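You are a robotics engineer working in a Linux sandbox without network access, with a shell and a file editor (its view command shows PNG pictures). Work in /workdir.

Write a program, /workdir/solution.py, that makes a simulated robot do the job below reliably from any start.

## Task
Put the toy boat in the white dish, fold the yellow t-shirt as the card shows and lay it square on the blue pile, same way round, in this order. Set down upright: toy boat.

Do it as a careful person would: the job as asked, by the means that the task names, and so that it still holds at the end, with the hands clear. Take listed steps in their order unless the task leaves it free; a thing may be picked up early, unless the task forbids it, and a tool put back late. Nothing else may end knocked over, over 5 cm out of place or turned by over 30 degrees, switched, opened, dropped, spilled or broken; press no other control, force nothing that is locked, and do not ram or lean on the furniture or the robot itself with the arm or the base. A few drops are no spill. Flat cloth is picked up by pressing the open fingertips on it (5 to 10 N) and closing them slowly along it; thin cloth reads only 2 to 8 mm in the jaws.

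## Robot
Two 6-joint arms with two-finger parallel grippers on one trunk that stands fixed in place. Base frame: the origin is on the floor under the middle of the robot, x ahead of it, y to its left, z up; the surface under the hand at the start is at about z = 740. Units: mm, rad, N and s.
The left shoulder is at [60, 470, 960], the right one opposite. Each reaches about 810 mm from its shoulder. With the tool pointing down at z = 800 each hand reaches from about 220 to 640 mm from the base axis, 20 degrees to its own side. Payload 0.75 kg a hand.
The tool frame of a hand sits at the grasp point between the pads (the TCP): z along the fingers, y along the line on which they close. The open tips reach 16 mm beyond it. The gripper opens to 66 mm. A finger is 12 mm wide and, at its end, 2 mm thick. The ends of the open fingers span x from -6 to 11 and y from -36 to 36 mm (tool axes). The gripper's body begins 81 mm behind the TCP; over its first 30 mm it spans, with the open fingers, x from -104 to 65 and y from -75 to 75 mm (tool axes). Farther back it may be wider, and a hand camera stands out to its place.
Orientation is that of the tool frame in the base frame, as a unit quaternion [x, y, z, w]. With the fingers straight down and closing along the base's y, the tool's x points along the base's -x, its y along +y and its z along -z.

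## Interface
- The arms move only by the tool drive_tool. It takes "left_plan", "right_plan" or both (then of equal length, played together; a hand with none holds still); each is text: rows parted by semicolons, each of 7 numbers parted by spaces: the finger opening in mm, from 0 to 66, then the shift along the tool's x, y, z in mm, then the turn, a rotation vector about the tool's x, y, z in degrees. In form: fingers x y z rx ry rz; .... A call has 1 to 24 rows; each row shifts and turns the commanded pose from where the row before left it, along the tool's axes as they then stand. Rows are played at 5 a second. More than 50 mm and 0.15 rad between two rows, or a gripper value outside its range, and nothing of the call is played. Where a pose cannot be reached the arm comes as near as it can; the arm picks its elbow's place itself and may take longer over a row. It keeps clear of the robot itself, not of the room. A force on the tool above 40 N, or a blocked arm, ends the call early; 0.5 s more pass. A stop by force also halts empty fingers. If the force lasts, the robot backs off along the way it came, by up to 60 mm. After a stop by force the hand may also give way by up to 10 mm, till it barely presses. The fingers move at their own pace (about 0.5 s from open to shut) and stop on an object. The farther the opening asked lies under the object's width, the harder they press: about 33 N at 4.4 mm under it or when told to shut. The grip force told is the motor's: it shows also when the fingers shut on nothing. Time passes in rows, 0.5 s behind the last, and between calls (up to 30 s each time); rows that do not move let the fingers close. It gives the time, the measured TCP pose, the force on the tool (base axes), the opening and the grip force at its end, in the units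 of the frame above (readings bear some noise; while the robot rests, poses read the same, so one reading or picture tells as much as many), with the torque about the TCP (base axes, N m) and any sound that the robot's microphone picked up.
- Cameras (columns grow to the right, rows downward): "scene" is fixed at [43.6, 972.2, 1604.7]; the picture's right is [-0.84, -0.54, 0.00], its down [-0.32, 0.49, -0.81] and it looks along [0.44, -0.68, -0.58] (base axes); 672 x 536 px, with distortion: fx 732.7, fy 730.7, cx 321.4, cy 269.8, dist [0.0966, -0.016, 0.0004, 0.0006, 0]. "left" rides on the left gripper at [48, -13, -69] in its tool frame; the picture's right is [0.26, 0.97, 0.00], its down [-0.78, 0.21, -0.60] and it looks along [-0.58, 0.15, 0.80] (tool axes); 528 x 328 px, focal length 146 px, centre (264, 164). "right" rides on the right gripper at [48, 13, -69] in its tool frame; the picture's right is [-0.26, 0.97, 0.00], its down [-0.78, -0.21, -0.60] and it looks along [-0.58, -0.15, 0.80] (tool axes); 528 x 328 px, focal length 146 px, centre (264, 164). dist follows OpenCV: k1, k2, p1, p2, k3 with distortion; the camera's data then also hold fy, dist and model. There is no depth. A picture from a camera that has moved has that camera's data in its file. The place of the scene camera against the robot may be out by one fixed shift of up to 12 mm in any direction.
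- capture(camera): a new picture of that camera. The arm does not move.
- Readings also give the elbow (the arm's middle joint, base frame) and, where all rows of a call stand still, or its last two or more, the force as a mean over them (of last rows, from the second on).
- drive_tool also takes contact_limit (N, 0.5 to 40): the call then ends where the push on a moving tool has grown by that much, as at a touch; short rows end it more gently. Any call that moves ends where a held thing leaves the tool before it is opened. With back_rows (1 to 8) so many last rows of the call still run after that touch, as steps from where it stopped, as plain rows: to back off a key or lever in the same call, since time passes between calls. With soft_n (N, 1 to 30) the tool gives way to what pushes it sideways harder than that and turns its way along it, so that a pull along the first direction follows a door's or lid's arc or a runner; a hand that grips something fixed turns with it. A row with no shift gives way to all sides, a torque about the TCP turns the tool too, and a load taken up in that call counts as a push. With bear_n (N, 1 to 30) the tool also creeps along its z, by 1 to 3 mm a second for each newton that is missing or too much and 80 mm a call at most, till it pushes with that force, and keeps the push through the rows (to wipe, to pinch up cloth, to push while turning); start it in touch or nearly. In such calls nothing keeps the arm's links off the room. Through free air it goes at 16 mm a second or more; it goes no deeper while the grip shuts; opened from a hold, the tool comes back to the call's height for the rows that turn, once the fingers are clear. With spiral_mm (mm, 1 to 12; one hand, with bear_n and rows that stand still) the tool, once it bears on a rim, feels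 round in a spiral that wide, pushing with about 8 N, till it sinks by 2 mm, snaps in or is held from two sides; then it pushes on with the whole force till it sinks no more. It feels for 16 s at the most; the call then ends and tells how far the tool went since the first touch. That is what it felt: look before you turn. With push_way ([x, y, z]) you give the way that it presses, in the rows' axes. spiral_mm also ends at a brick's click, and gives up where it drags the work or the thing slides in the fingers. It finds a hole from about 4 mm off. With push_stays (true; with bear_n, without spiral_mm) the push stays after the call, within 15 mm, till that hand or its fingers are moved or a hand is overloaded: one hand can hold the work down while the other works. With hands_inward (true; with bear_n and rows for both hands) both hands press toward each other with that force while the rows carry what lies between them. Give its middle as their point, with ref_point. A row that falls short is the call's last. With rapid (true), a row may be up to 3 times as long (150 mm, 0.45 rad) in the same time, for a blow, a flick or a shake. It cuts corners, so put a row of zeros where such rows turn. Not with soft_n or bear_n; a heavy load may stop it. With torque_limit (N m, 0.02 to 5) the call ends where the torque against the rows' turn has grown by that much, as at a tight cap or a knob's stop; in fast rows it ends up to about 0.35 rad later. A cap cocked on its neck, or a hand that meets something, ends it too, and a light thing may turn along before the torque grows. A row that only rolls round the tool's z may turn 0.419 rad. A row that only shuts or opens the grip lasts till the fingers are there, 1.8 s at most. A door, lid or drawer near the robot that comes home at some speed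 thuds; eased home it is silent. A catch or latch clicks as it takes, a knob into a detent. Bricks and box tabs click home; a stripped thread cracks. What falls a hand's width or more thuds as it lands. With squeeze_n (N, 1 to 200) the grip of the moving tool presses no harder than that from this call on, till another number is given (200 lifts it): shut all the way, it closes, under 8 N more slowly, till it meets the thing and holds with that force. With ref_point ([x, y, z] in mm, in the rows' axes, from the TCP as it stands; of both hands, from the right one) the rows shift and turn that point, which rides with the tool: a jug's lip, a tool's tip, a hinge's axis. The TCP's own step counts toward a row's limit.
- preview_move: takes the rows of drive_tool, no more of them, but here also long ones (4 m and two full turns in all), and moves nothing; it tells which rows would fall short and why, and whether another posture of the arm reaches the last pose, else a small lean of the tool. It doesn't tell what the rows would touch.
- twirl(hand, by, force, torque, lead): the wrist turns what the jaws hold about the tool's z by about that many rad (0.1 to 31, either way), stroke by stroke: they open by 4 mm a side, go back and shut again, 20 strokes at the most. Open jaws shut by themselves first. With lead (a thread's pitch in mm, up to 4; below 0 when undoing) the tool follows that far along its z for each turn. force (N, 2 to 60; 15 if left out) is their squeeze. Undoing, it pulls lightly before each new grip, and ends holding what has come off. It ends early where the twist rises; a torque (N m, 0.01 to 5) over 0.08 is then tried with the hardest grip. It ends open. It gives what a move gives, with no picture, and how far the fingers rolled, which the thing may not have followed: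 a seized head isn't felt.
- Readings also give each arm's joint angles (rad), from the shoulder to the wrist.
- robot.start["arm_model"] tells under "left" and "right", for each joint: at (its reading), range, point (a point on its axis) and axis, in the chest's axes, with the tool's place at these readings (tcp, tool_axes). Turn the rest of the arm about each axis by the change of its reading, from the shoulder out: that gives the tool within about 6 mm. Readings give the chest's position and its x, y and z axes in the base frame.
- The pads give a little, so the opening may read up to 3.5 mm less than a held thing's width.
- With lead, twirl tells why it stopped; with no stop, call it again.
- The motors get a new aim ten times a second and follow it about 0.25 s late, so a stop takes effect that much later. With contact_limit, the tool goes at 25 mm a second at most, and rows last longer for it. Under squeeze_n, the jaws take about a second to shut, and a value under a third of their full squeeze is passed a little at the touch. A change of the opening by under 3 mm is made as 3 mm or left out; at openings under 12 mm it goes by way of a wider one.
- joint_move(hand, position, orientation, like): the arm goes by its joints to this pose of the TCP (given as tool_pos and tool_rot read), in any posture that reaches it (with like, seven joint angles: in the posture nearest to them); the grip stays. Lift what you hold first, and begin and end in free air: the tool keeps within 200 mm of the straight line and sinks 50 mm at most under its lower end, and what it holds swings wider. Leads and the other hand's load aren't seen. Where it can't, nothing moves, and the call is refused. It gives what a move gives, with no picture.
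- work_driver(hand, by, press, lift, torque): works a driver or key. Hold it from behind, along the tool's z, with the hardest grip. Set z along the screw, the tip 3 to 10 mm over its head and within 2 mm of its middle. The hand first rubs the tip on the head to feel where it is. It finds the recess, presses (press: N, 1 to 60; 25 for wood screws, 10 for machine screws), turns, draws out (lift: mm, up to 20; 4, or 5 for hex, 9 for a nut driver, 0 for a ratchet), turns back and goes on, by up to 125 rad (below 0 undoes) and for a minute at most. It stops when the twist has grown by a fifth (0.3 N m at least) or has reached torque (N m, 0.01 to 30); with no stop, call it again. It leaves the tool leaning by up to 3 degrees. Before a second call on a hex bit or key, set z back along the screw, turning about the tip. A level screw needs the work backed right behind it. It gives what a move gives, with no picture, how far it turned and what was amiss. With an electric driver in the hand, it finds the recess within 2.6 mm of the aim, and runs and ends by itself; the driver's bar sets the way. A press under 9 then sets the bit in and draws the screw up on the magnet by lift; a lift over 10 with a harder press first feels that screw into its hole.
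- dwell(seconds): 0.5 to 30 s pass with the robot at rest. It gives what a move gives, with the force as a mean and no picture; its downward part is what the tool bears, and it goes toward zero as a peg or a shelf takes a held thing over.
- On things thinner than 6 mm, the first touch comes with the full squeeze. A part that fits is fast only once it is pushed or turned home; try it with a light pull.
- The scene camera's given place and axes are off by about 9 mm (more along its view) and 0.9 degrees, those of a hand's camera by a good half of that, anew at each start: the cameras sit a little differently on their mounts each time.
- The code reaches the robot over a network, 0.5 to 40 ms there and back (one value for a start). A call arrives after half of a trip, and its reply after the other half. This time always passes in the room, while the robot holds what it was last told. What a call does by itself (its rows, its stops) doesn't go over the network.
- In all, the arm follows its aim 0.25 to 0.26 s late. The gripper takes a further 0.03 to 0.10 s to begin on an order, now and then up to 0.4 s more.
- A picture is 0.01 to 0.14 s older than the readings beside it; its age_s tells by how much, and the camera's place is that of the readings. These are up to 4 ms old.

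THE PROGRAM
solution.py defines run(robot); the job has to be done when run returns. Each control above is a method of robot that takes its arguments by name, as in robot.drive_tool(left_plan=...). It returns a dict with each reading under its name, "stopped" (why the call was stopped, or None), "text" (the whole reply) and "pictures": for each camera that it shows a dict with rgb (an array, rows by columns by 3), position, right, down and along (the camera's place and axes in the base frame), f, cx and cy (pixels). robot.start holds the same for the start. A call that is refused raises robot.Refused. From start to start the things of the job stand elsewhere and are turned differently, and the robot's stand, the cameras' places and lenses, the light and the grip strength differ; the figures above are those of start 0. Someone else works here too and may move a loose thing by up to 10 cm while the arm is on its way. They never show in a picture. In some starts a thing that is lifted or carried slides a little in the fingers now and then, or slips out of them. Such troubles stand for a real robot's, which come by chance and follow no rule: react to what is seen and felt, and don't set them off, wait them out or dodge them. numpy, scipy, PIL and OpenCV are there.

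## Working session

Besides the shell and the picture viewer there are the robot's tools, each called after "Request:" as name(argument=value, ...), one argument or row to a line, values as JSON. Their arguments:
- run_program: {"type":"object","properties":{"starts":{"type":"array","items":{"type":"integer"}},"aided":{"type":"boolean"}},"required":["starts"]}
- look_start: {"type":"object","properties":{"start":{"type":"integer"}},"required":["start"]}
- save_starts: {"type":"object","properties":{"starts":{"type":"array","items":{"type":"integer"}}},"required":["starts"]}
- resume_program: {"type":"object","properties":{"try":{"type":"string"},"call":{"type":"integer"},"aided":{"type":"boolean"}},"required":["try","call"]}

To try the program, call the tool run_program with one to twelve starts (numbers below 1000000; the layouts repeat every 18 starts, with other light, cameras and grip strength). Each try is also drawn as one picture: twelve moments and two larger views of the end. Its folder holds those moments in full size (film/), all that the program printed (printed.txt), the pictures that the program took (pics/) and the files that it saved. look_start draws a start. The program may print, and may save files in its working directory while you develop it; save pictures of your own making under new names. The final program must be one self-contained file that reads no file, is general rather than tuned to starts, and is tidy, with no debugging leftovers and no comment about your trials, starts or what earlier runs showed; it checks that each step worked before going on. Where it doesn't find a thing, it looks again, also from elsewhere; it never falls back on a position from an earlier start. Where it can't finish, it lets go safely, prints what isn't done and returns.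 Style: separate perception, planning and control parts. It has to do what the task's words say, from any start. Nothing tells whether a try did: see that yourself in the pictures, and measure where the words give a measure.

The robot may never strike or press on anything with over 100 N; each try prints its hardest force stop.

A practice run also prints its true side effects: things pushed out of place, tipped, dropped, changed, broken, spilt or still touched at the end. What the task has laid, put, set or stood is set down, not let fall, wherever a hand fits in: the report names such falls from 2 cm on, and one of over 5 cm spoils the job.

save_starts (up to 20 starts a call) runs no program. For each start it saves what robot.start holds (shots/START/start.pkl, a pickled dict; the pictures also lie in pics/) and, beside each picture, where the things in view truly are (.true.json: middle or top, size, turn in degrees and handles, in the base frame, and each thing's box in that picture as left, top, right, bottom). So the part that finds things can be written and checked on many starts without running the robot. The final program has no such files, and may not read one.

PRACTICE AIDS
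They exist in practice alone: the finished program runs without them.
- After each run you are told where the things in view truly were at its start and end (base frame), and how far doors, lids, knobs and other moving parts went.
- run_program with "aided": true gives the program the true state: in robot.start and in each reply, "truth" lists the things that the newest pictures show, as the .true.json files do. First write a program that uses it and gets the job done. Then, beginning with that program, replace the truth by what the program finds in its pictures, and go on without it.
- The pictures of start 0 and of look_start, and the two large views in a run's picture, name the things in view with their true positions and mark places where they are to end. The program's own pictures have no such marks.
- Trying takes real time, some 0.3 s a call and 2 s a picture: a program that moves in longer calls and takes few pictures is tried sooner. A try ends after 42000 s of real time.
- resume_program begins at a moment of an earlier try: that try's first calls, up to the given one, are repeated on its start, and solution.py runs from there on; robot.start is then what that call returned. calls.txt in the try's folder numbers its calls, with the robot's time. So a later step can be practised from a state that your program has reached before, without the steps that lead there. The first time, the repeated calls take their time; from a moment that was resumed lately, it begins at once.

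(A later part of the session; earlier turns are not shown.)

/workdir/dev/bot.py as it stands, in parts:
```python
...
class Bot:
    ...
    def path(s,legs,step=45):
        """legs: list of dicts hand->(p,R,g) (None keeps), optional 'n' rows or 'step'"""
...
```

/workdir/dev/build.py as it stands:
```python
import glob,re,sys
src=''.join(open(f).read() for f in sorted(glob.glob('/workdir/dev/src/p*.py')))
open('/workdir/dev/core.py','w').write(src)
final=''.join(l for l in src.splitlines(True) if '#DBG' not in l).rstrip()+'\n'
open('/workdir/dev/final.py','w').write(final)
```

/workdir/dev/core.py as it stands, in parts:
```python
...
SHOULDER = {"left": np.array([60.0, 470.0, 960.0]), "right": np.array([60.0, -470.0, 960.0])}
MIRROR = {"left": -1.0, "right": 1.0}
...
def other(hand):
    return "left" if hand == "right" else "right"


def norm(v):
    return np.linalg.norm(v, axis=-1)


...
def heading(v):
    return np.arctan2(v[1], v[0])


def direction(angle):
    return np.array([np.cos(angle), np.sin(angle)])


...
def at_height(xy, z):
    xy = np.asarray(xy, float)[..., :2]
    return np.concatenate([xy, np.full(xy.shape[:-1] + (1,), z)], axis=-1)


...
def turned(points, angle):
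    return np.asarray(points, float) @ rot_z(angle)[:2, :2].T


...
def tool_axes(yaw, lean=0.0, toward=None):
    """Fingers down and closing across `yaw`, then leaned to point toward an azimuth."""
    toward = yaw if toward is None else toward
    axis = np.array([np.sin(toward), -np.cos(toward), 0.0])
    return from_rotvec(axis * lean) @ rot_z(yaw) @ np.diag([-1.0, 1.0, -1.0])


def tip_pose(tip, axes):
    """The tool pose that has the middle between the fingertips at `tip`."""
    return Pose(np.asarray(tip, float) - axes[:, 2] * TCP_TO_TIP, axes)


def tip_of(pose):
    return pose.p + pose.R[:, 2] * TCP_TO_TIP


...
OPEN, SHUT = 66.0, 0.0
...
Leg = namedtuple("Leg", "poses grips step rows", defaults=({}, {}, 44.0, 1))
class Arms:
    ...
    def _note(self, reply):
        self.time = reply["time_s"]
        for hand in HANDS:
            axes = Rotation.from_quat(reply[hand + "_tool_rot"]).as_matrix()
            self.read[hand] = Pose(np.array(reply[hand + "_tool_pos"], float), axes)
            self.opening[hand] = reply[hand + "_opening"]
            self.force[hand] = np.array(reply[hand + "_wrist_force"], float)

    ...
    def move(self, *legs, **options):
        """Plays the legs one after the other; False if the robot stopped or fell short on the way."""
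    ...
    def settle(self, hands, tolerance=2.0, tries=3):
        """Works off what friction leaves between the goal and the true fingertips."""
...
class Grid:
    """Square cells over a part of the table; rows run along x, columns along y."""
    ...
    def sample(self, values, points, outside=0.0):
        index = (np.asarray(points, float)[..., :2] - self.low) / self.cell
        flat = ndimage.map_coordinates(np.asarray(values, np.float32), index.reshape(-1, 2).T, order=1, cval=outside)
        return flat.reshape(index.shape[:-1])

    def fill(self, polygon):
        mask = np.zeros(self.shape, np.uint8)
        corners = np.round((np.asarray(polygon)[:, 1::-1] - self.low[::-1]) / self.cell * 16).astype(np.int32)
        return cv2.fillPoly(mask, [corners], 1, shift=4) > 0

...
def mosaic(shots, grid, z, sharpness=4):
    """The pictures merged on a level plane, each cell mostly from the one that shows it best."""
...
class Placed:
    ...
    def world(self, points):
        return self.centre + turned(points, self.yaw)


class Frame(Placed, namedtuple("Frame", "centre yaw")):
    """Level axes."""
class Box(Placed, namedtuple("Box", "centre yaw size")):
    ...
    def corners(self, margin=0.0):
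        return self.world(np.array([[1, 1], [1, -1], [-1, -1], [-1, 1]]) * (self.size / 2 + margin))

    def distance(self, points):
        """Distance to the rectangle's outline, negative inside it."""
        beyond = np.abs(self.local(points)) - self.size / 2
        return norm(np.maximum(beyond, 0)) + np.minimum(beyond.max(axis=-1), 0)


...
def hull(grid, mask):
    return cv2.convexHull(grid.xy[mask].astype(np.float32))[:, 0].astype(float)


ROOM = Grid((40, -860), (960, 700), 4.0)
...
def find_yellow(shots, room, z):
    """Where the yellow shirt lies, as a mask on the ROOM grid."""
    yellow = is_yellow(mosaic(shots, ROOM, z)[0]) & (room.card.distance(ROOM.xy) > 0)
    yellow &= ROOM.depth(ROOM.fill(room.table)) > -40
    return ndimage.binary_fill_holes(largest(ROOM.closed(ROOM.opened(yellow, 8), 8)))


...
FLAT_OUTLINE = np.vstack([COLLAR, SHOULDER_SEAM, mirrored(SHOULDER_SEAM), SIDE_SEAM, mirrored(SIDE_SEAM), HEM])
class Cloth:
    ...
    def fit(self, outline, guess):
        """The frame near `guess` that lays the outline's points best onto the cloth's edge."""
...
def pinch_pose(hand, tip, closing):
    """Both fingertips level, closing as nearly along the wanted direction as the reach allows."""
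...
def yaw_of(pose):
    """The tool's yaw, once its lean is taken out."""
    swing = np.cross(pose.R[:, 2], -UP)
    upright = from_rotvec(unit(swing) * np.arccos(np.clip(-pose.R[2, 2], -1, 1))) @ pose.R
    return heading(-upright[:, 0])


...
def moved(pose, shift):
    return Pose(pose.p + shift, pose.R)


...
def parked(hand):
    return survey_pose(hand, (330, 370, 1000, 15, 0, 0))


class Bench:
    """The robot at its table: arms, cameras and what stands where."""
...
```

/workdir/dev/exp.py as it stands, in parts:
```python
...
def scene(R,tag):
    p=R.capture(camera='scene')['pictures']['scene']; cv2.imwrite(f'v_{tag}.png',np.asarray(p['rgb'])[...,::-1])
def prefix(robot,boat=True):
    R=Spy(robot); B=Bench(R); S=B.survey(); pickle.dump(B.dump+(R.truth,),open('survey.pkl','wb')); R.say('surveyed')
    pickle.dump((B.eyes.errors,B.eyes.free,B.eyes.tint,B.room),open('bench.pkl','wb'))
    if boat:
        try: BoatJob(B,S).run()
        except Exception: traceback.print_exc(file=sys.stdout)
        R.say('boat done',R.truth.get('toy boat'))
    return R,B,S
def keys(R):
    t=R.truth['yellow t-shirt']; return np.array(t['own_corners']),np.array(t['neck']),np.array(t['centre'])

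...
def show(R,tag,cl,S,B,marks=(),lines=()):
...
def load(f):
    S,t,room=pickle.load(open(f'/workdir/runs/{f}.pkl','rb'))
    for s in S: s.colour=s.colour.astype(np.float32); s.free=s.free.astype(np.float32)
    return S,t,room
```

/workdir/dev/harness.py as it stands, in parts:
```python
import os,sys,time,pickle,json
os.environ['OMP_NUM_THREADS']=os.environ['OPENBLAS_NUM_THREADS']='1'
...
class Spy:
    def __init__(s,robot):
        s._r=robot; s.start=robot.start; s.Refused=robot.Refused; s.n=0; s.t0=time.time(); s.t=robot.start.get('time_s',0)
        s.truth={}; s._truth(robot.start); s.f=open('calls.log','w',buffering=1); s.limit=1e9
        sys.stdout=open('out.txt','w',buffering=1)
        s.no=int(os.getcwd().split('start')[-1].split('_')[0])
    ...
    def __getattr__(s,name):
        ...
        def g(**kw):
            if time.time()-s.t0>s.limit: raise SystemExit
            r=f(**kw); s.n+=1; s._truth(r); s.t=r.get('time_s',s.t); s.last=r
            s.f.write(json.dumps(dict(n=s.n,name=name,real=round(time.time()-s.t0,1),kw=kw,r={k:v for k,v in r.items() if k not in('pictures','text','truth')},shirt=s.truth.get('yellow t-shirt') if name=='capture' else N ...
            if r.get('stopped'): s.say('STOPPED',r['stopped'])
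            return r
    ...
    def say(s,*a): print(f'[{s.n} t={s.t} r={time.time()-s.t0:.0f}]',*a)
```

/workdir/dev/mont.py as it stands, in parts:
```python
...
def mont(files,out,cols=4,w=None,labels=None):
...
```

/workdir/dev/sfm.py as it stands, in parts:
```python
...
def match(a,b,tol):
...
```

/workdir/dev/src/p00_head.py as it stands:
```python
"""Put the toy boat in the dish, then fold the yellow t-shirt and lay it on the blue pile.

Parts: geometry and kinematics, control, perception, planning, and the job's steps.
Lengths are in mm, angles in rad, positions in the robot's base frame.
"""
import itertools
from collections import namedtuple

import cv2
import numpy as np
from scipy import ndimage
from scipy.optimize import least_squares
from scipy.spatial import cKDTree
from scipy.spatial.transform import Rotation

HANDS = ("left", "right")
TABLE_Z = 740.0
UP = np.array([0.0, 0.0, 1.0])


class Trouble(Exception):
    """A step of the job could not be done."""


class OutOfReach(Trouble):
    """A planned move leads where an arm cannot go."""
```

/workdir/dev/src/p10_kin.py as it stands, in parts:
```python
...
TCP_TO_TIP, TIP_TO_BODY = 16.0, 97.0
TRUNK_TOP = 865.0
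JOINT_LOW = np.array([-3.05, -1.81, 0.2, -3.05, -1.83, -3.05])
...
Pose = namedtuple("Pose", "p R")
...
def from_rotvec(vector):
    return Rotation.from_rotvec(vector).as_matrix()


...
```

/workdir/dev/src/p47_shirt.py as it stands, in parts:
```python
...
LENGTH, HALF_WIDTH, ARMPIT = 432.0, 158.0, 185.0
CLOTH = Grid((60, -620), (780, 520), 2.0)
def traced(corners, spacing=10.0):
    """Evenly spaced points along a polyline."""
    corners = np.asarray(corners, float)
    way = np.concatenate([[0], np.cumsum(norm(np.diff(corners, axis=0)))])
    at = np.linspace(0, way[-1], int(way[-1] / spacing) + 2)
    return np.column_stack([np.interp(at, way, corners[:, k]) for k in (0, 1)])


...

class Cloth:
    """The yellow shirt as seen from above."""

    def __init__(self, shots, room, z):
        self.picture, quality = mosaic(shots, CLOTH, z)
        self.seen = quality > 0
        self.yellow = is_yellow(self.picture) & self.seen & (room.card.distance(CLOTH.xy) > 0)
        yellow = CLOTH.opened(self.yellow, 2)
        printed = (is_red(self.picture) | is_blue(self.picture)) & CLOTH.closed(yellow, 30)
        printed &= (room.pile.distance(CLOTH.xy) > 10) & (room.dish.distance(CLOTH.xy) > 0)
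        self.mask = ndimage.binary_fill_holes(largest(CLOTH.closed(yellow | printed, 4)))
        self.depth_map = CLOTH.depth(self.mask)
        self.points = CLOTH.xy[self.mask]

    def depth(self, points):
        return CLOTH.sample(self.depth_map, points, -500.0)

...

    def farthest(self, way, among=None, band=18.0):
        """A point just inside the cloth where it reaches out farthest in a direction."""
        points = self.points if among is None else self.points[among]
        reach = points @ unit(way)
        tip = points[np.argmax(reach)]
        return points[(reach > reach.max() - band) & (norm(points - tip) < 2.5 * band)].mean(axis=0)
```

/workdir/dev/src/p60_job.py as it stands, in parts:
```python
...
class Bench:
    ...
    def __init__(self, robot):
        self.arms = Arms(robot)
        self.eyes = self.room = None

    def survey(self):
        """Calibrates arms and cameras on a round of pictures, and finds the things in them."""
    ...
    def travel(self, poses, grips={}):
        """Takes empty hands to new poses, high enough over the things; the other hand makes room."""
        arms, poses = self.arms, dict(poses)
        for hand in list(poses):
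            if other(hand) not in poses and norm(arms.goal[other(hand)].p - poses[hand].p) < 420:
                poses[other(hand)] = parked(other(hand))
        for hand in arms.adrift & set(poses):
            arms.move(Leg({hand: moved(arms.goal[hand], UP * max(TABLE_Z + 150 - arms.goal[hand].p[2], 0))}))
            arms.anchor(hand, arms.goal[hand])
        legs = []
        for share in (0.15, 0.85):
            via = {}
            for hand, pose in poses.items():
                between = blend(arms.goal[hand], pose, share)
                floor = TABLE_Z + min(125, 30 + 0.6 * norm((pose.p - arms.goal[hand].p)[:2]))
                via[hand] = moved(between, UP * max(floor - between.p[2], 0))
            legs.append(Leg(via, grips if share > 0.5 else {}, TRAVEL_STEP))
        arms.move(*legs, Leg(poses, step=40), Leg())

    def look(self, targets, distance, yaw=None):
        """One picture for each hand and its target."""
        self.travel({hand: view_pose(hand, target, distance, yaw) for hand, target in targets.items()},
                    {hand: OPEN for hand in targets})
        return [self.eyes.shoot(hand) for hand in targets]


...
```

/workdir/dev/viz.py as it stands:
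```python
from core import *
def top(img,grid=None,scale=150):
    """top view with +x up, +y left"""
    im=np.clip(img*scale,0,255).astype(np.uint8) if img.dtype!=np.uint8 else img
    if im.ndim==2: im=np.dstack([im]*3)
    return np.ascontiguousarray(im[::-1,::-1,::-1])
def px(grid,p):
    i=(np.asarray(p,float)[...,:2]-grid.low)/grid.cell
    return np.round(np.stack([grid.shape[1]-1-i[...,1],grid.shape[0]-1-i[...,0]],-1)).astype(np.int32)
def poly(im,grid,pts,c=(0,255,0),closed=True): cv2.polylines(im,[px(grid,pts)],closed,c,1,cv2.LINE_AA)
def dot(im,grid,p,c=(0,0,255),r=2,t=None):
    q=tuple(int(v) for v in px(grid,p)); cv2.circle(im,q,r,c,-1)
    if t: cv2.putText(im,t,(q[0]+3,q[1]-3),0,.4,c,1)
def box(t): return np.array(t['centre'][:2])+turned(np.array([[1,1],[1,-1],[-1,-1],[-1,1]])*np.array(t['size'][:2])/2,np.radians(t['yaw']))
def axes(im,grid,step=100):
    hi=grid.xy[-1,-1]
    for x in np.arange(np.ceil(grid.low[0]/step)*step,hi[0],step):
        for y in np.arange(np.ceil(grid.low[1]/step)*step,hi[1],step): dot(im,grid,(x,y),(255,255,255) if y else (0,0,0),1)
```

View /tmp/m.png

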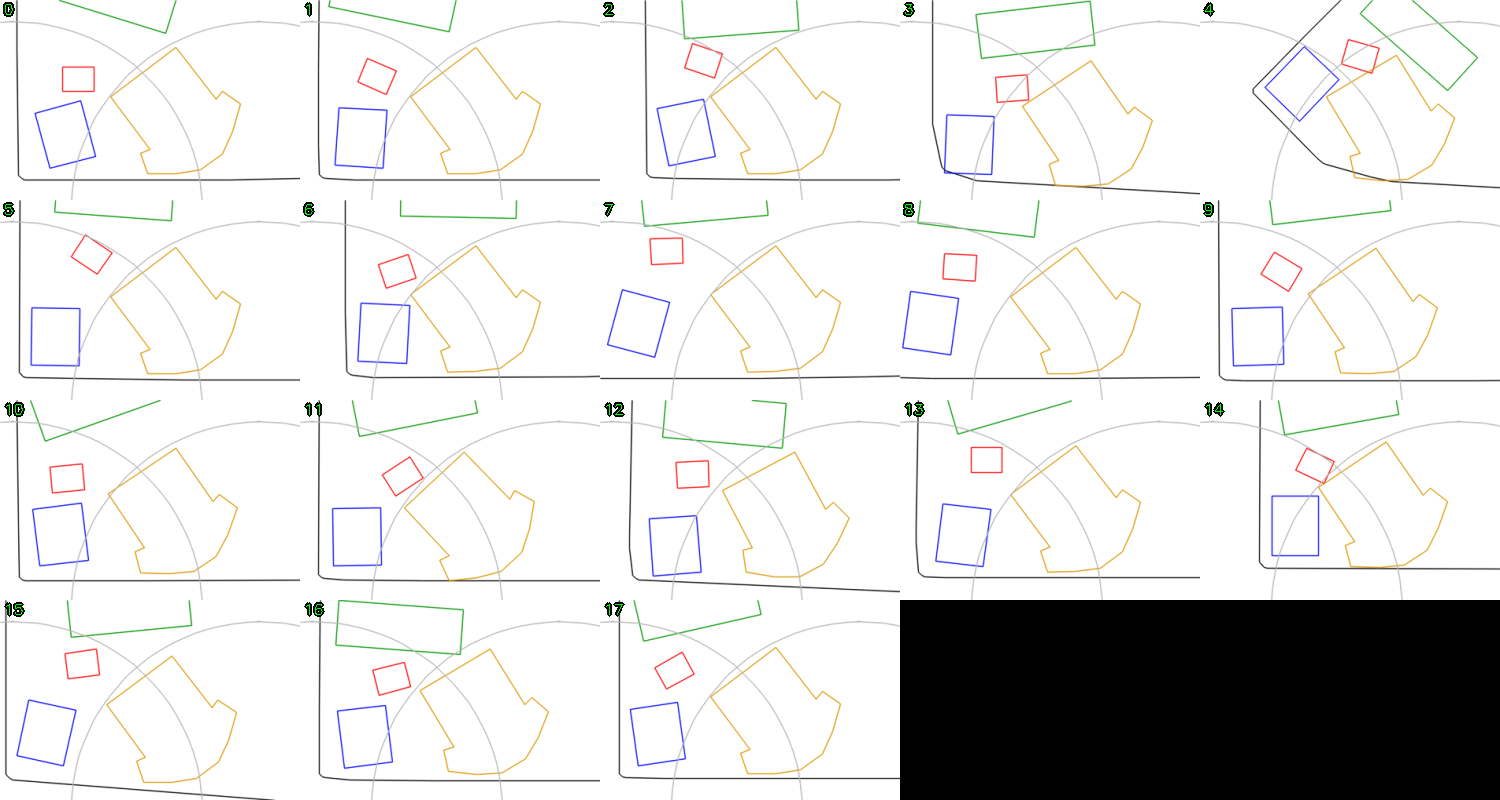

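```bash
cd /workdir/dev; cat > src/p55_clothplan.py <<'E'
# ======================================================================================
# Planning: where the shirt is laid
# ======================================================================================

PINCH_REACH = 720.0
SHIRT_FOOTPRINT = traced([(0, 52), (45, 135), (110, 222), (190, 195), (180, 158), (430, 156), (430, -156),
                          (180, -158), (190, -195), (110, -222), (45, -135), (0, -52)], 30)


def free_table(room):
    """For each cell of the ROOM grid, how far cloth lying there is from harm."""
    return np.minimum.reduce([room.pile.distance(ROOM.xy), room.dish.distance(ROOM.xy) - 12,
                              room.card.distance(ROOM.xy) - 10, ROOM.depth(ROOM.fill(room.table)) + 30])


def best_frame(room, origins, yaws, footprint, reaches):
    """The frame that keeps a footprint on free table and (hand, point, distance) within reach."""
    free, origins = free_table(room), origins.xy.reshape(-1, 1, 2)
    best, best_margin = None, -np.inf
    for yaw in np.radians(yaws):
        margins = [ROOM.sample(free, origins + turned(footprint, yaw), -100.0).min(axis=1)]
        margins += [most - norm(origins[:, 0] + turned(point, yaw) - SHOULDER[hand][:2])
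                    for hand, point, most in reaches]
        margin = -10 * np.logaddexp.reduce(-np.array(margins) / 10)
        if margin.max() > best_margin:
            best, best_margin = Frame(origins[margin.argmax(), 0], yaw), margin.max()
    print('best_frame', best, best_margin)  #DBG
    return best


def plan_long_lay(room):
    """The line along which the right hand draws the hanging shirt out; its tail lands at the origin."""
    footprint = traced([(500, 30), (250, 130), (-40, 90), (-40, -90), (250, -130), (500, -30)], 30)
    return best_frame(room, Grid((280, -200), (480, 60), 10), np.arange(-110, -69, 10), footprint,
                      [("left", (50, 0), 660), ("right", (0, 0), 660)])


def plan_side_lay(room):
    """Where the shirt is laid while it is stretched from the origin along u; its flap falls to +v."""
    footprint = traced([(-10, -10), (100, 310), (300, 230), (480, 260), (500, -10), (-10, -10)], 30)
    return best_frame(room, Grid((240, -200), (400, 80), 10), np.arange(-120, -69, 5), footprint,
                      [("left", (0, 0), 680), ("left", (0, 300), 760), ("right", (130, 290), 690)])


def plan_flat_lay(room):
    """The shirt's frame for folding: both hands must reach the hem, and the collar's end as well."""
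    return best_frame(room, Grid((200, -400), (380, -100), 6), np.arange(10, 56, 3), SHIRT_FOOTPRINT,
                      [("left", (10, 146), 712), ("left", (415, 78), PINCH_REACH), ("left", (60, 70), PINCH_REACH),
                       ("right", (420, -146), PINCH_REACH), ("right", (415, -78), PINCH_REACH)])


E
cat > src/p70_cloth.py <<'E'
# ======================================================================================
# The job: handling cloth
# ======================================================================================

class Mishap(Trouble):
    """The cloth did not do what a step expected; it has to be looked at afresh."""


Grasp = namedtuple("Grasp", "point inward")


class ClothHands:
    """Pinches, carries and lets go of cloth with one hand or both."""

    def __init__(self, bench):
        self.bench, self.arms = bench, bench.arms
        self.yaw = {}

    def _press_and_shut(self, poses, opening):
        arms = self.arms
        self.bench.travel({h: moved(pose, UP * 40) for h, pose in poses.items()}, dict.fromkeys(poses, opening))
        arms.move(Leg({h: moved(pose, UP * 14) for h, pose in poses.items()}, step=14))
        arms.settle(list(poses), tries=1)
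        arms.move(Leg({h: moved(pose, -UP * 2) for h, pose in poses.items()}, step=9))
        arms.move(Leg(grips=dict.fromkeys(poses, opening), rows=4), bear_n=7.0)
        t0 = arms.time  #DBG
        arms.move(Leg(grips=dict.fromkeys(poses, SHUT)))
        print('  shut %.1f' % (arms.time - t0), *[(h, arms.opening[h], arms.robot.last[h + '_grasp_force'], tip_of(poses[h]), arms.tip(h) - tip_of(poses[h])) for h in poses])  #DBG
        arms.adrift.update(poses)

    def pinch(self, grasps, opening=32.0, z=TABLE_Z, poses=None):
        """Pinches up cloth with each hand at its grasp; one that stays empty tries farther inside."""
        for inset in (0.0, 10.0, 22.0):
            poses = {h: pinch_pose(h, at_height(g.point + direction(g.inward) * inset, z), g.inward)
                     for h, g in grasps.items() if h not in self.yaw}
            if any(pose is None for pose in poses.values()):
                raise Mishap("the cloth is out of reach")
            self._press_and_shut(poses, opening)
            self.yaw.update({hand: yaw_of(pose) for hand, pose in poses.items()})
            self.bench.busy = set(self.yaw)
            empty = [hand for hand in poses if self.arms.opening[hand] < 1.0]
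            if not empty:
                return
            self.release(empty)
        raise Mishap("the fingers don't catch the cloth")

    def tips(self):
        return {hand: tip_of(self.arms.goal[hand]) for hand in self.yaw}

    def leg(self, tips, step=30.0, yaws={}):
        """Takes the fingertips straight to {hand: point}."""
        self.yaw.update(yaws)
        return Leg({hand: tip_pose(tip, tool_axes(self.yaw[hand])) for hand, tip in tips.items()}, step=step)

    def carry(self, *legs):
        """Plays the legs and checks that the cloth is still held."""
        if not self.arms.move(*legs) or any(self.arms.opening[hand] < 0.6 for hand in self.yaw):
            raise Mishap("the cloth slipped or the move was cut short")

    def release(self, hands=None, opening=28.0, away={}):
        arms, hands = self.arms, hands or list(self.yaw)
        arms.move(Leg(grips=dict.fromkeys(hands, opening)), Leg(),
                  Leg({h: moved(arms.goal[h], away.get(h, 0) + UP * 6) for h in hands}, step=15),
                  Leg({h: moved(arms.goal[h], away.get(h, 0) + UP * 70) for h in hands}, step=32))
        for hand in hands:
            del self.yaw[hand]
        self.bench.busy = set(self.yaw)


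E
cat > src/p75_spread.py <<'E'
# ======================================================================================
# The job: spreading the shirt out
# ======================================================================================

HANG_Z = TABLE_Z + 520
HEM_SPAN = 2 * HALF_WIDTH - 24


class Spreader:
    """Turns a heap into a shirt that lies flat and face down.

    Whatever part a shirt hangs from near its neck, a corner of its hem hangs lowest. Stretched
    between these two, it lets the hem's other corner hang out. Held by both corners, it hangs open.
    """

    def __init__(self, bench, hands):
        self.bench, self.hands = bench, hands
        self.flat = plan_flat_lay(bench.room)

    def see(self, hand, target, distance, yaw=None):
        shots = self.bench.look({hand: at_height(target, TABLE_Z)}, distance, yaw)
        return Cloth(shots, self.bench.room, TABLE_Z + 6)

    def lay_long(self, near, way):
        """The right hand takes a lobe of the heap and draws the shirt out; the left takes its tail."""
        hands, line = self.hands, plan_long_lay(self.bench.room)
        cloth = self.see("right", near + direction(way) * 60, 330)
        grasp = cloth.lobe(direction(way), norm(cloth.points - SHOULDER["right"][:2]) < PINCH_REACH)
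        DBG.show('heap', cloth, [grasp.point])  #DBG
        hands.pinch({"right": grasp})

        def at(u, z):
            return {"right": at_height(line.world((u, 0)), z)}

        hands.carry(hands.leg({"right": hands.tips()["right"] + UP * 150}, 38), hands.leg(at(0, HANG_Z), 44), Leg(rows=2))
        DBG.scene('hang')  #DBG
        hands.carry(hands.leg(at(0, HANG_Z - 40), 20), hands.leg(at(460, TABLE_Z + 60), 44),
                    hands.leg(at(530, TABLE_Z + 25), 30))
        cloth = self.see("left", line.world((130, 0)), 330)
        tail = Grasp(cloth.farthest(-direction(line.yaw), band=24), line.yaw)
        DBG.show('long', cloth, [tail.point])  #DBG
        hands.pinch({"left": tail})

    def lay_sideways(self):
        """Stretches the shirt between the hands and lays it down; the right hand takes the free corner."""
        hands, line = self.hands, plan_side_lay(self.bench.room)
        tips = hands.tips()
        span = norm(tips["left"] - tips["right"])

        def at(v, z):
            return {"left": at_height(line.world((0, v)), z), "right": at_height(line.world((span, v)), z)}

        hands.carry(hands.leg({hand: tip + UP * 120 for hand, tip in tips.items()}, 30),
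                    hands.leg(at(290, TABLE_Z + 345), 40), Leg(rows=3))
        DBG.scene('stretch')  #DBG
        hands.carry(hands.leg(at(285, TABLE_Z + 310), 18), hands.leg(at(40, TABLE_Z + 50), 40),
                    hands.leg(at(0, TABLE_Z + 16), 26))
        hands.release(["right"])
        cloth = self.see("right", line.world((200, 200)), 400)
        outward = line.yaw + np.radians(110)
        corner = cloth.farthest(direction(outward), norm(cloth.points - line.centre) < HEM_SPAN + 60, 24)
        DBG.show('side', cloth, [corner, line.centre]); print('span', span, 'hem', norm(corner - line.centre))  #DBG
        hands.pinch({"right": Grasp(corner, outward + np.pi)})

    def lay_flat(self, span):
        """Lets the shirt hang from its hem and lays it on the table, collar first."""
        hands, frame = self.hands, self.flat

        def at(u, z):
            return {"left": at_height(frame.world((u, span / 2)), z), "right": at_height(frame.world((u, -span / 2)), z)}

        hands.carry(hands.leg({hand: tip + UP * 70 for hand, tip in hands.tips().items()}, 30),
                    hands.leg(at(170, 1120), 40, {"left": frame.yaw - 0.9, "right": frame.yaw + 0.3}),
                    hands.leg(at(10, 1205), 36), hands.leg(at(-10, 1190), 12))
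        DBG.scene('hem')  #DBG
        hands.carry(hands.leg(at(-5, 1170), 20), hands.leg(at(365, 780), 36), hands.leg(at(390, 765), 25),
                    hands.leg(at(415, 747), 20))
        hands.release(opening=24, away={hand: at_height(turned((8, -8 * MIRROR[hand]), frame.yaw), 0) for hand in HANDS})


E
python3 - <<'E'
import re
p='/workdir/dev/src/p47_shirt.py'; s=open(p).read()
s=s.replace("        self.picture, quality = mosaic(shots, CLOTH, z)\n","        self.picture, quality = mosaic(shots, CLOTH, z)\n        self.shots, self.z = shots, z  #DBG\n")
s=s.replace('''    def farthest(self''','''    def lobe(self, way, among):
        """A grasp on the lobe that sticks out most from the heap, on the side that `way` points to."""
        middle, points = self.points.mean(axis=0), self.points[among]
        tip = points[np.argmax(norm(points - middle) + 0.5 * (points - middle) @ way)]
        point = points[norm(points - tip) < 28].mean(axis=0)
        return Grasp(point, heading(points[norm(points - tip) < 60].mean(axis=0) - tip))

    def farthest(self''')
s=s.replace('''class Cloth:''','''Grasp = namedtuple("Grasp", "point inward")


class Cloth:''')
open(p,'w').write(s)
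p='/workdir/dev/src/p70_cloth.py'; s=open(p).read()
s=s.replace('''Grasp = namedtuple("Grasp", "point inward")


''',''); open(p,'w').write(s)
p='/workdir/dev/src/p60_job.py'; s=open(p).read()
s=s.replace("        self.eyes = self.room = None\n","        self.eyes = self.room = None\n        self.busy = set()\n")
s=s.replace("if other(hand) not in poses and norm","if other(hand) not in set(poses) | self.busy and norm")
open(p,'w').write(s)
p='/workdir/dev/src/p00_head.py'; s=open(p).read()
s=s.replace('HANDS = (','class DBG: pass  #DBG\nHANDS = (',1); open(p,'w').write(s)
p='/workdir/dev/harness.py'; s=open(p).read()
s=s.replace("            if r.get('stopped')","            if name!='capture': s.tx.write(f'{s.n} {name} '+' '.join(k for k in kw if 'plan' not in k)+' | '+' / '.join(l for l in r.get('text','').split('\\n') if not re.match(r'(left|right|chest|time_s|truth)[_ :]',l))[:600]+'\\n')\n            if r.get('stopped')")
s=s.replace("s.limit=1e9","s.limit=1e9; s.tx=open('texts.log','w',buffering=1)").replace("import os,","import re,os,")
open(p,'w').write(s)
E
cat >> exp.py <<'E'

def hook(R,B):
    n=[0]
    def sh(tag,cl,marks=(),lines=()):
        n[0]+=1; show(R,f'{n[0]:02d}{tag}',cl,cl.shots,B,marks,lines)
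    def sc(tag):
        n[0]+=1; scene(R,f'{n[0]:02d}{tag}'); t=R.truth.get('yellow t-shirt') or {}
        R.say(tag,t.get('own_corners'),t.get('neck'),*[B.arms.tip(h) for h in HANDS],list(B.arms.opening.values()))
    DBG.show=sh; DBG.scene=sc; DBG.R=R
E
python3 build.py; cat > t6.py <<'E'
from exp import *
from mont import mont
rooms=pickle.load(open('rooms.pkl','rb'))
ims=[];G=Grid((100,-620),(860,520),3)
import io,contextlib
for s,(room,heap) in rooms.items():
    t=time.time(); o=io.StringIO()
    with contextlib.redirect_stdout(o): a,b,c=plan_long_lay(room),plan_side_lay(room),plan_flat_lay(room)
    print(s,[(f.centre.round(),round(np.degrees(f.yaw)),round(float(l.split()[-1]))) for f,l in zip((a,b,c),o.getvalue().splitlines())],round(time.time()-t,2))
    im=np.full(G.shape+(3,),255,np.uint8)
    for p,k in((room.table,(0,0,0)),(room.pile.corners(),(255,0,0)),(room.dish.corners(),(0,0,255)),(room.card.corners(),(0,150,0)),(c.world(SHIRT_FOOTPRINT),(0,150,220)),(a.world([(0,0),(500,0)]),(200,0,200)),(b.world([(0,0),(137,285),(480,260),(480,0)]),(120,120,120))): poly(im,G,p,k)
    ims.append(im)
mont(ims,'/tmp/m.png',6,260,[str(s) for s in rooms])
E
python3 t6.py | sed 's/array//g'
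```

```text
0 [(([330.,  30.]), -80, 82), (([250.,  20.]), -90, 81), (([ 218., -244.]), 28, 40)] 0.2
1 [(([330.,  30.]), -80, 82), (([250.,  20.]), -90, 82), (([ 218., -244.]), 28, 40)] 0.19
2 [(([310., -20.]), -80, 57), (([240., -50.]), -80, 78), (([ 212., -262.]), 31, 35)] 0.18
3 [(([300.,   0.]), -80, 72), (([240., -50.]), -80, 84), (([ 200., -316.]), 43, 2)] 0.19
4 [(([350., -10.]), -90, 48), (([240., -30.]), -95, 38), (([ 200., -322.]), 34, -11)] 0.18
5 [(([330.,  30.]), -80, 80), (([250.,  20.]), -90, 81), (([ 218., -244.]), 28, 40)] 0.18
6 [(([310., -10.]), -80, 58), (([250.,  20.]), -90, 77), (([ 218., -268.]), 31, 31)] 0.19
7 [(([330.,  30.]), -80, 80), (([250., -20.]), -85, 78), (([ 212., -220.]), 25, 36)] 0.18
8 [(([330.,  30.]), -80, 80), (([250.,  20.]), -90, 80), (([ 218., -244.]), 28, 38)] 0.19
9 [(([330.,  30.]), -80, 84), (([240.,  20.]), -90, 84), (([ 212., -244.]), 28, 41)] 0.2
10 [(([330.,  30.]), -80, 84), (([250.,  20.]), -90, 82), (([ 212., -244.]), 28, 41)] 0.19
11 [(([330.,  30.]), -80, 84), (([240.,  20.]), -90, 84), (([ 206., -280.]), 31, 30)] 0.19
12 [(([310.,  10.]), -80, 80), (([240.,  20.]), -90, 89), (([ 200., -256.]), 34, 34)] 0.19
13 [(([340.,  30.]), -80, 79), (([250.,  20.]), -90, 80), (([ 218., -244.]), 28, 36)] 0.2
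14 [(([360., -20.]), -90, 37), (([270., -20.]), -85, 61), (([ 224., -280.]), 31, 5)] 0.19
15 [(([310.,  30.]), -80, 92), (([240.,  50.]), -95, 96), (([ 200., -244.]), 28, 56)] 0.2
16 [(([330.,  30.]), -80, 84), (([240.,  20.]), -90, 84), (([ 200., -274.]), 28, 31)] 0.2
17 [(([330.,  30.]), -80, 80), (([250.,  20.]), -90, 81), (([ 218., -244.]), 28, 38)] 0.2
```

View /tmp/m.png

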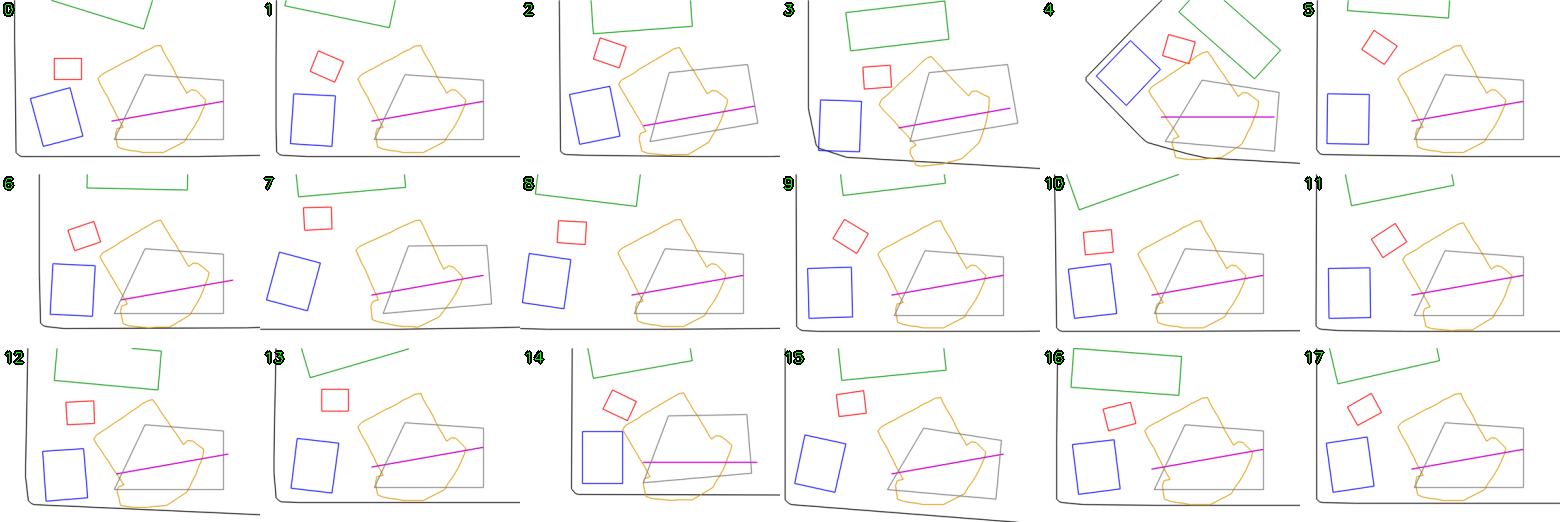

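```bash
cd /workdir/dev; python3 - <<'E'
p='/workdir/dev/src/p55_clothplan.py'; s=open(p).read()
s=s.replace("ROOM.depth(ROOM.fill(room.table)) + 30])","ROOM.depth(ROOM.fill(room.table)) + 30,\n                              ROOM.xy[..., 0] - TRUNK_FACE])")
open(p,'w').write(s)
p='/workdir/dev/src/p10_kin.py'; s=open(p).read()
s=s.replace("TRUNK_TOP = 865.0","TRUNK_FACE, TRUNK_TOP = 170.0, 865.0")
open(p,'w').write(s)
E
python3 build.py; cat > mock.py <<'E'
from exp import *
import io,contextlib,core
class Fake:
    """A robot that follows its commands exactly; records the closest approach of the two grippers."""
    class Refused(Exception): pass
    def __init__(s):
        s.P={h:parked(h) for h in HANDS}; s.o={h:66. for h in HANDS}; s.t=0.; s.held=0.; s.start=s.last=s.reply(); s.near=1e9; s.lean=0; s.trace=[]
    def reply(s):
        r={'time_s':s.t,'stopped':None,'text':''}
        for h in HANDS: r.update({h+'_tool_pos':s.P[h].p,h+'_tool_rot':Rotation.from_matrix(s.P[h].R).as_quat(),h+'_opening':max(s.o[h],3.),h+'_wrist_force':[0,0,0],h+'_grasp_force':0})
        s.last=r; return r
    def drive_tool(s,**kw):
        rows={h:[np.array(r.split(),float) for r in kw[h+'_plan'].split(';')] for h in HANDS if h+'_plan' in kw}
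        n=len(list(rows.values())[0]); k=3 if kw.get('rapid') else 1; t=s.t
        for i in range(n):
            for h in rows:
                r=rows[h][i]; assert norm(r[1:4])<=50*k and np.radians(norm(r[4:]))<=0.15*k,(r,kw.keys())
                s.P[h]=Pose(s.P[h].p+s.P[h].R@r[1:4],s.P[h].R@from_rotvec(np.radians(r[4:]))); s.o[h]=r[0]
            b={h:[s.P[h].p+s.P[h].R@np.array(c) for c in itertools.product((-90,0,65),(-70,0,70),(-85,-130))] for h in HANDS}
            s.near=min(s.near,norm(np.array(b['left'])[:,None]-np.array(b['right'])).min()); s.trace.append(dict(s.P))
        s.t+=n*0.2+0.5
        if min(s.o.values())<1: s.held+=s.t-t
        return s.reply()
    def joint_move(s,hand,position,orientation):
        s.P[hand]=Pose(np.array(position),Rotation.from_quat(orientation).as_matrix()); s.t+=0.8; return s.reply()
def bench(room):
    R=Fake(); B=Bench(R); B.room=room; B.arms.adrift=set()
    class E:
        def shoot(s,h): return None
    B.eyes=E(); DBG.show=lambda *a,**k:None; DBG.scene=lambda *a:None
    return R,B,ClothHands(B)
def fake(poly):
    c=Cloth.__new__(Cloth); c.mask=CLOTH.fill(np.asarray(poly,float)); c.points=CLOTH.xy[c.mask]; c.depth_map=CLOTH.depth(c.mask); return c
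rooms=pickle.load(open('rooms.pkl','rb'))
E
cat > t7.py <<'E'
from mock import *
for s,(room,heap) in rooms.items():
    R,B,C=bench(room); o=io.StringIO(); err=''
    with contextlib.redirect_stdout(o):
        S=Spreader(B,C); a,b=plan_long_lay(room),plan_side_lay(room); m=ROOM.xy[heap].mean(0)
        seq=[fake(hull(ROOM,heap)),fake(a.world([(50,0),(70,50),(530,10),(70,-50)])),fake(b.world([(0,0),(137,285),(360,180),(440,260),(480,0)]))]
        def see(hand,target,distance,yaw=None): B.look({hand:at_height(target,740)},distance,yaw); return seq.pop(0)
        S.see=see
        try: S.lay_long(m,-0.2); S.lay_sideways(); S.lay_flat(HEM_SPAN)
        except Exception as e: err=traceback.format_exc()[-400:]+o.getvalue()[-300:]
    print(s,S.flat.centre,round(np.degrees(S.flat.yaw)),'t %.0f held %.0f near %.0f'%(R.t,R.held,R.near),err)
E
python3 t7.py
```

```text
0 [ 230. -250.] 28 t 52 held 43 near 85 
1 [ 230. -250.] 28 t 52 held 43 near 85 
2 [ 230. -274.] 31 t 52 held 43 near 98 
3 [ 200. -304.] 25 t 52 held 43 near 98 
4 [ 200. -322.] 34 t 52 held 43 near 91 
5 [ 230. -250.] 28 t 52 held 43 near 85 
6 [ 230. -280.] 31 t 52 held 43 near 101 
7 [ 230. -250.] 28 t 52 held 43 near 85 
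8 [ 230. -250.] 28 t 52 held 43 near 85 
9 [ 230. -250.] 28 t 52 held 43 near 85 
10 [ 230. -250.] 28 t 52 held 43 near 85 
11 [ 230. -286.] 34 t 52 held 43 near 85 
12 [ 212. -256.] 25 t 52 held 43 near 87 
13 [ 230. -250.] 28 t 52 held 43 near 85 
14 [ 224. -280.] 31 t 52 held 43 near 99 
15 [ 230. -250.] 28 t 52 held 43 near 85 
16 [ 224. -274.] 31 t 52 held 43 near 85 
17 [ 230. -250.] 28 t 52 held 43 near 85 
```

```bash
cd /workdir; cat > solution.py <<'E'
import sys; sys.path.insert(0,'/workdir/dev')
from exp import *
def run(robot):
    R,B,S=prefix(robot); hook(R,B); C=ClothHands(B)
    try:
        P=Spreader(B,C); heap=ROOM.xy[find_yellow(S,B.room,TABLE_Z+25)].mean(0)
        try:
            P.lay_long(heap,-0.2); P.lay_sideways(); P.lay_flat(HEM_SPAN)
        except Mishap:
            traceback.print_exc(file=sys.stdout); C.release()
        F=P.flat; S=[]
        for u in (70,320): S+=B.look({'right':at_height(F.world((u,0)),745.)},400,F.yaw)
        B.travel({'left':parked('left')},{'left':OPEN}); S.append(B.eyes.shoot('left'))
        cl=Cloth(S,B.room,745); G=cl.fit(FLAT_OUTLINE,F); print('fit',F,G,(np.abs(cl.depth(G.world(FLAT_OUTLINE)))<8).mean())
        DBG.show('flat',cl,[],[G.world(FLAT_OUTLINE)])
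    except Exception: traceback.print_exc(file=sys.stdout)
E
```

```text
(no output)
```

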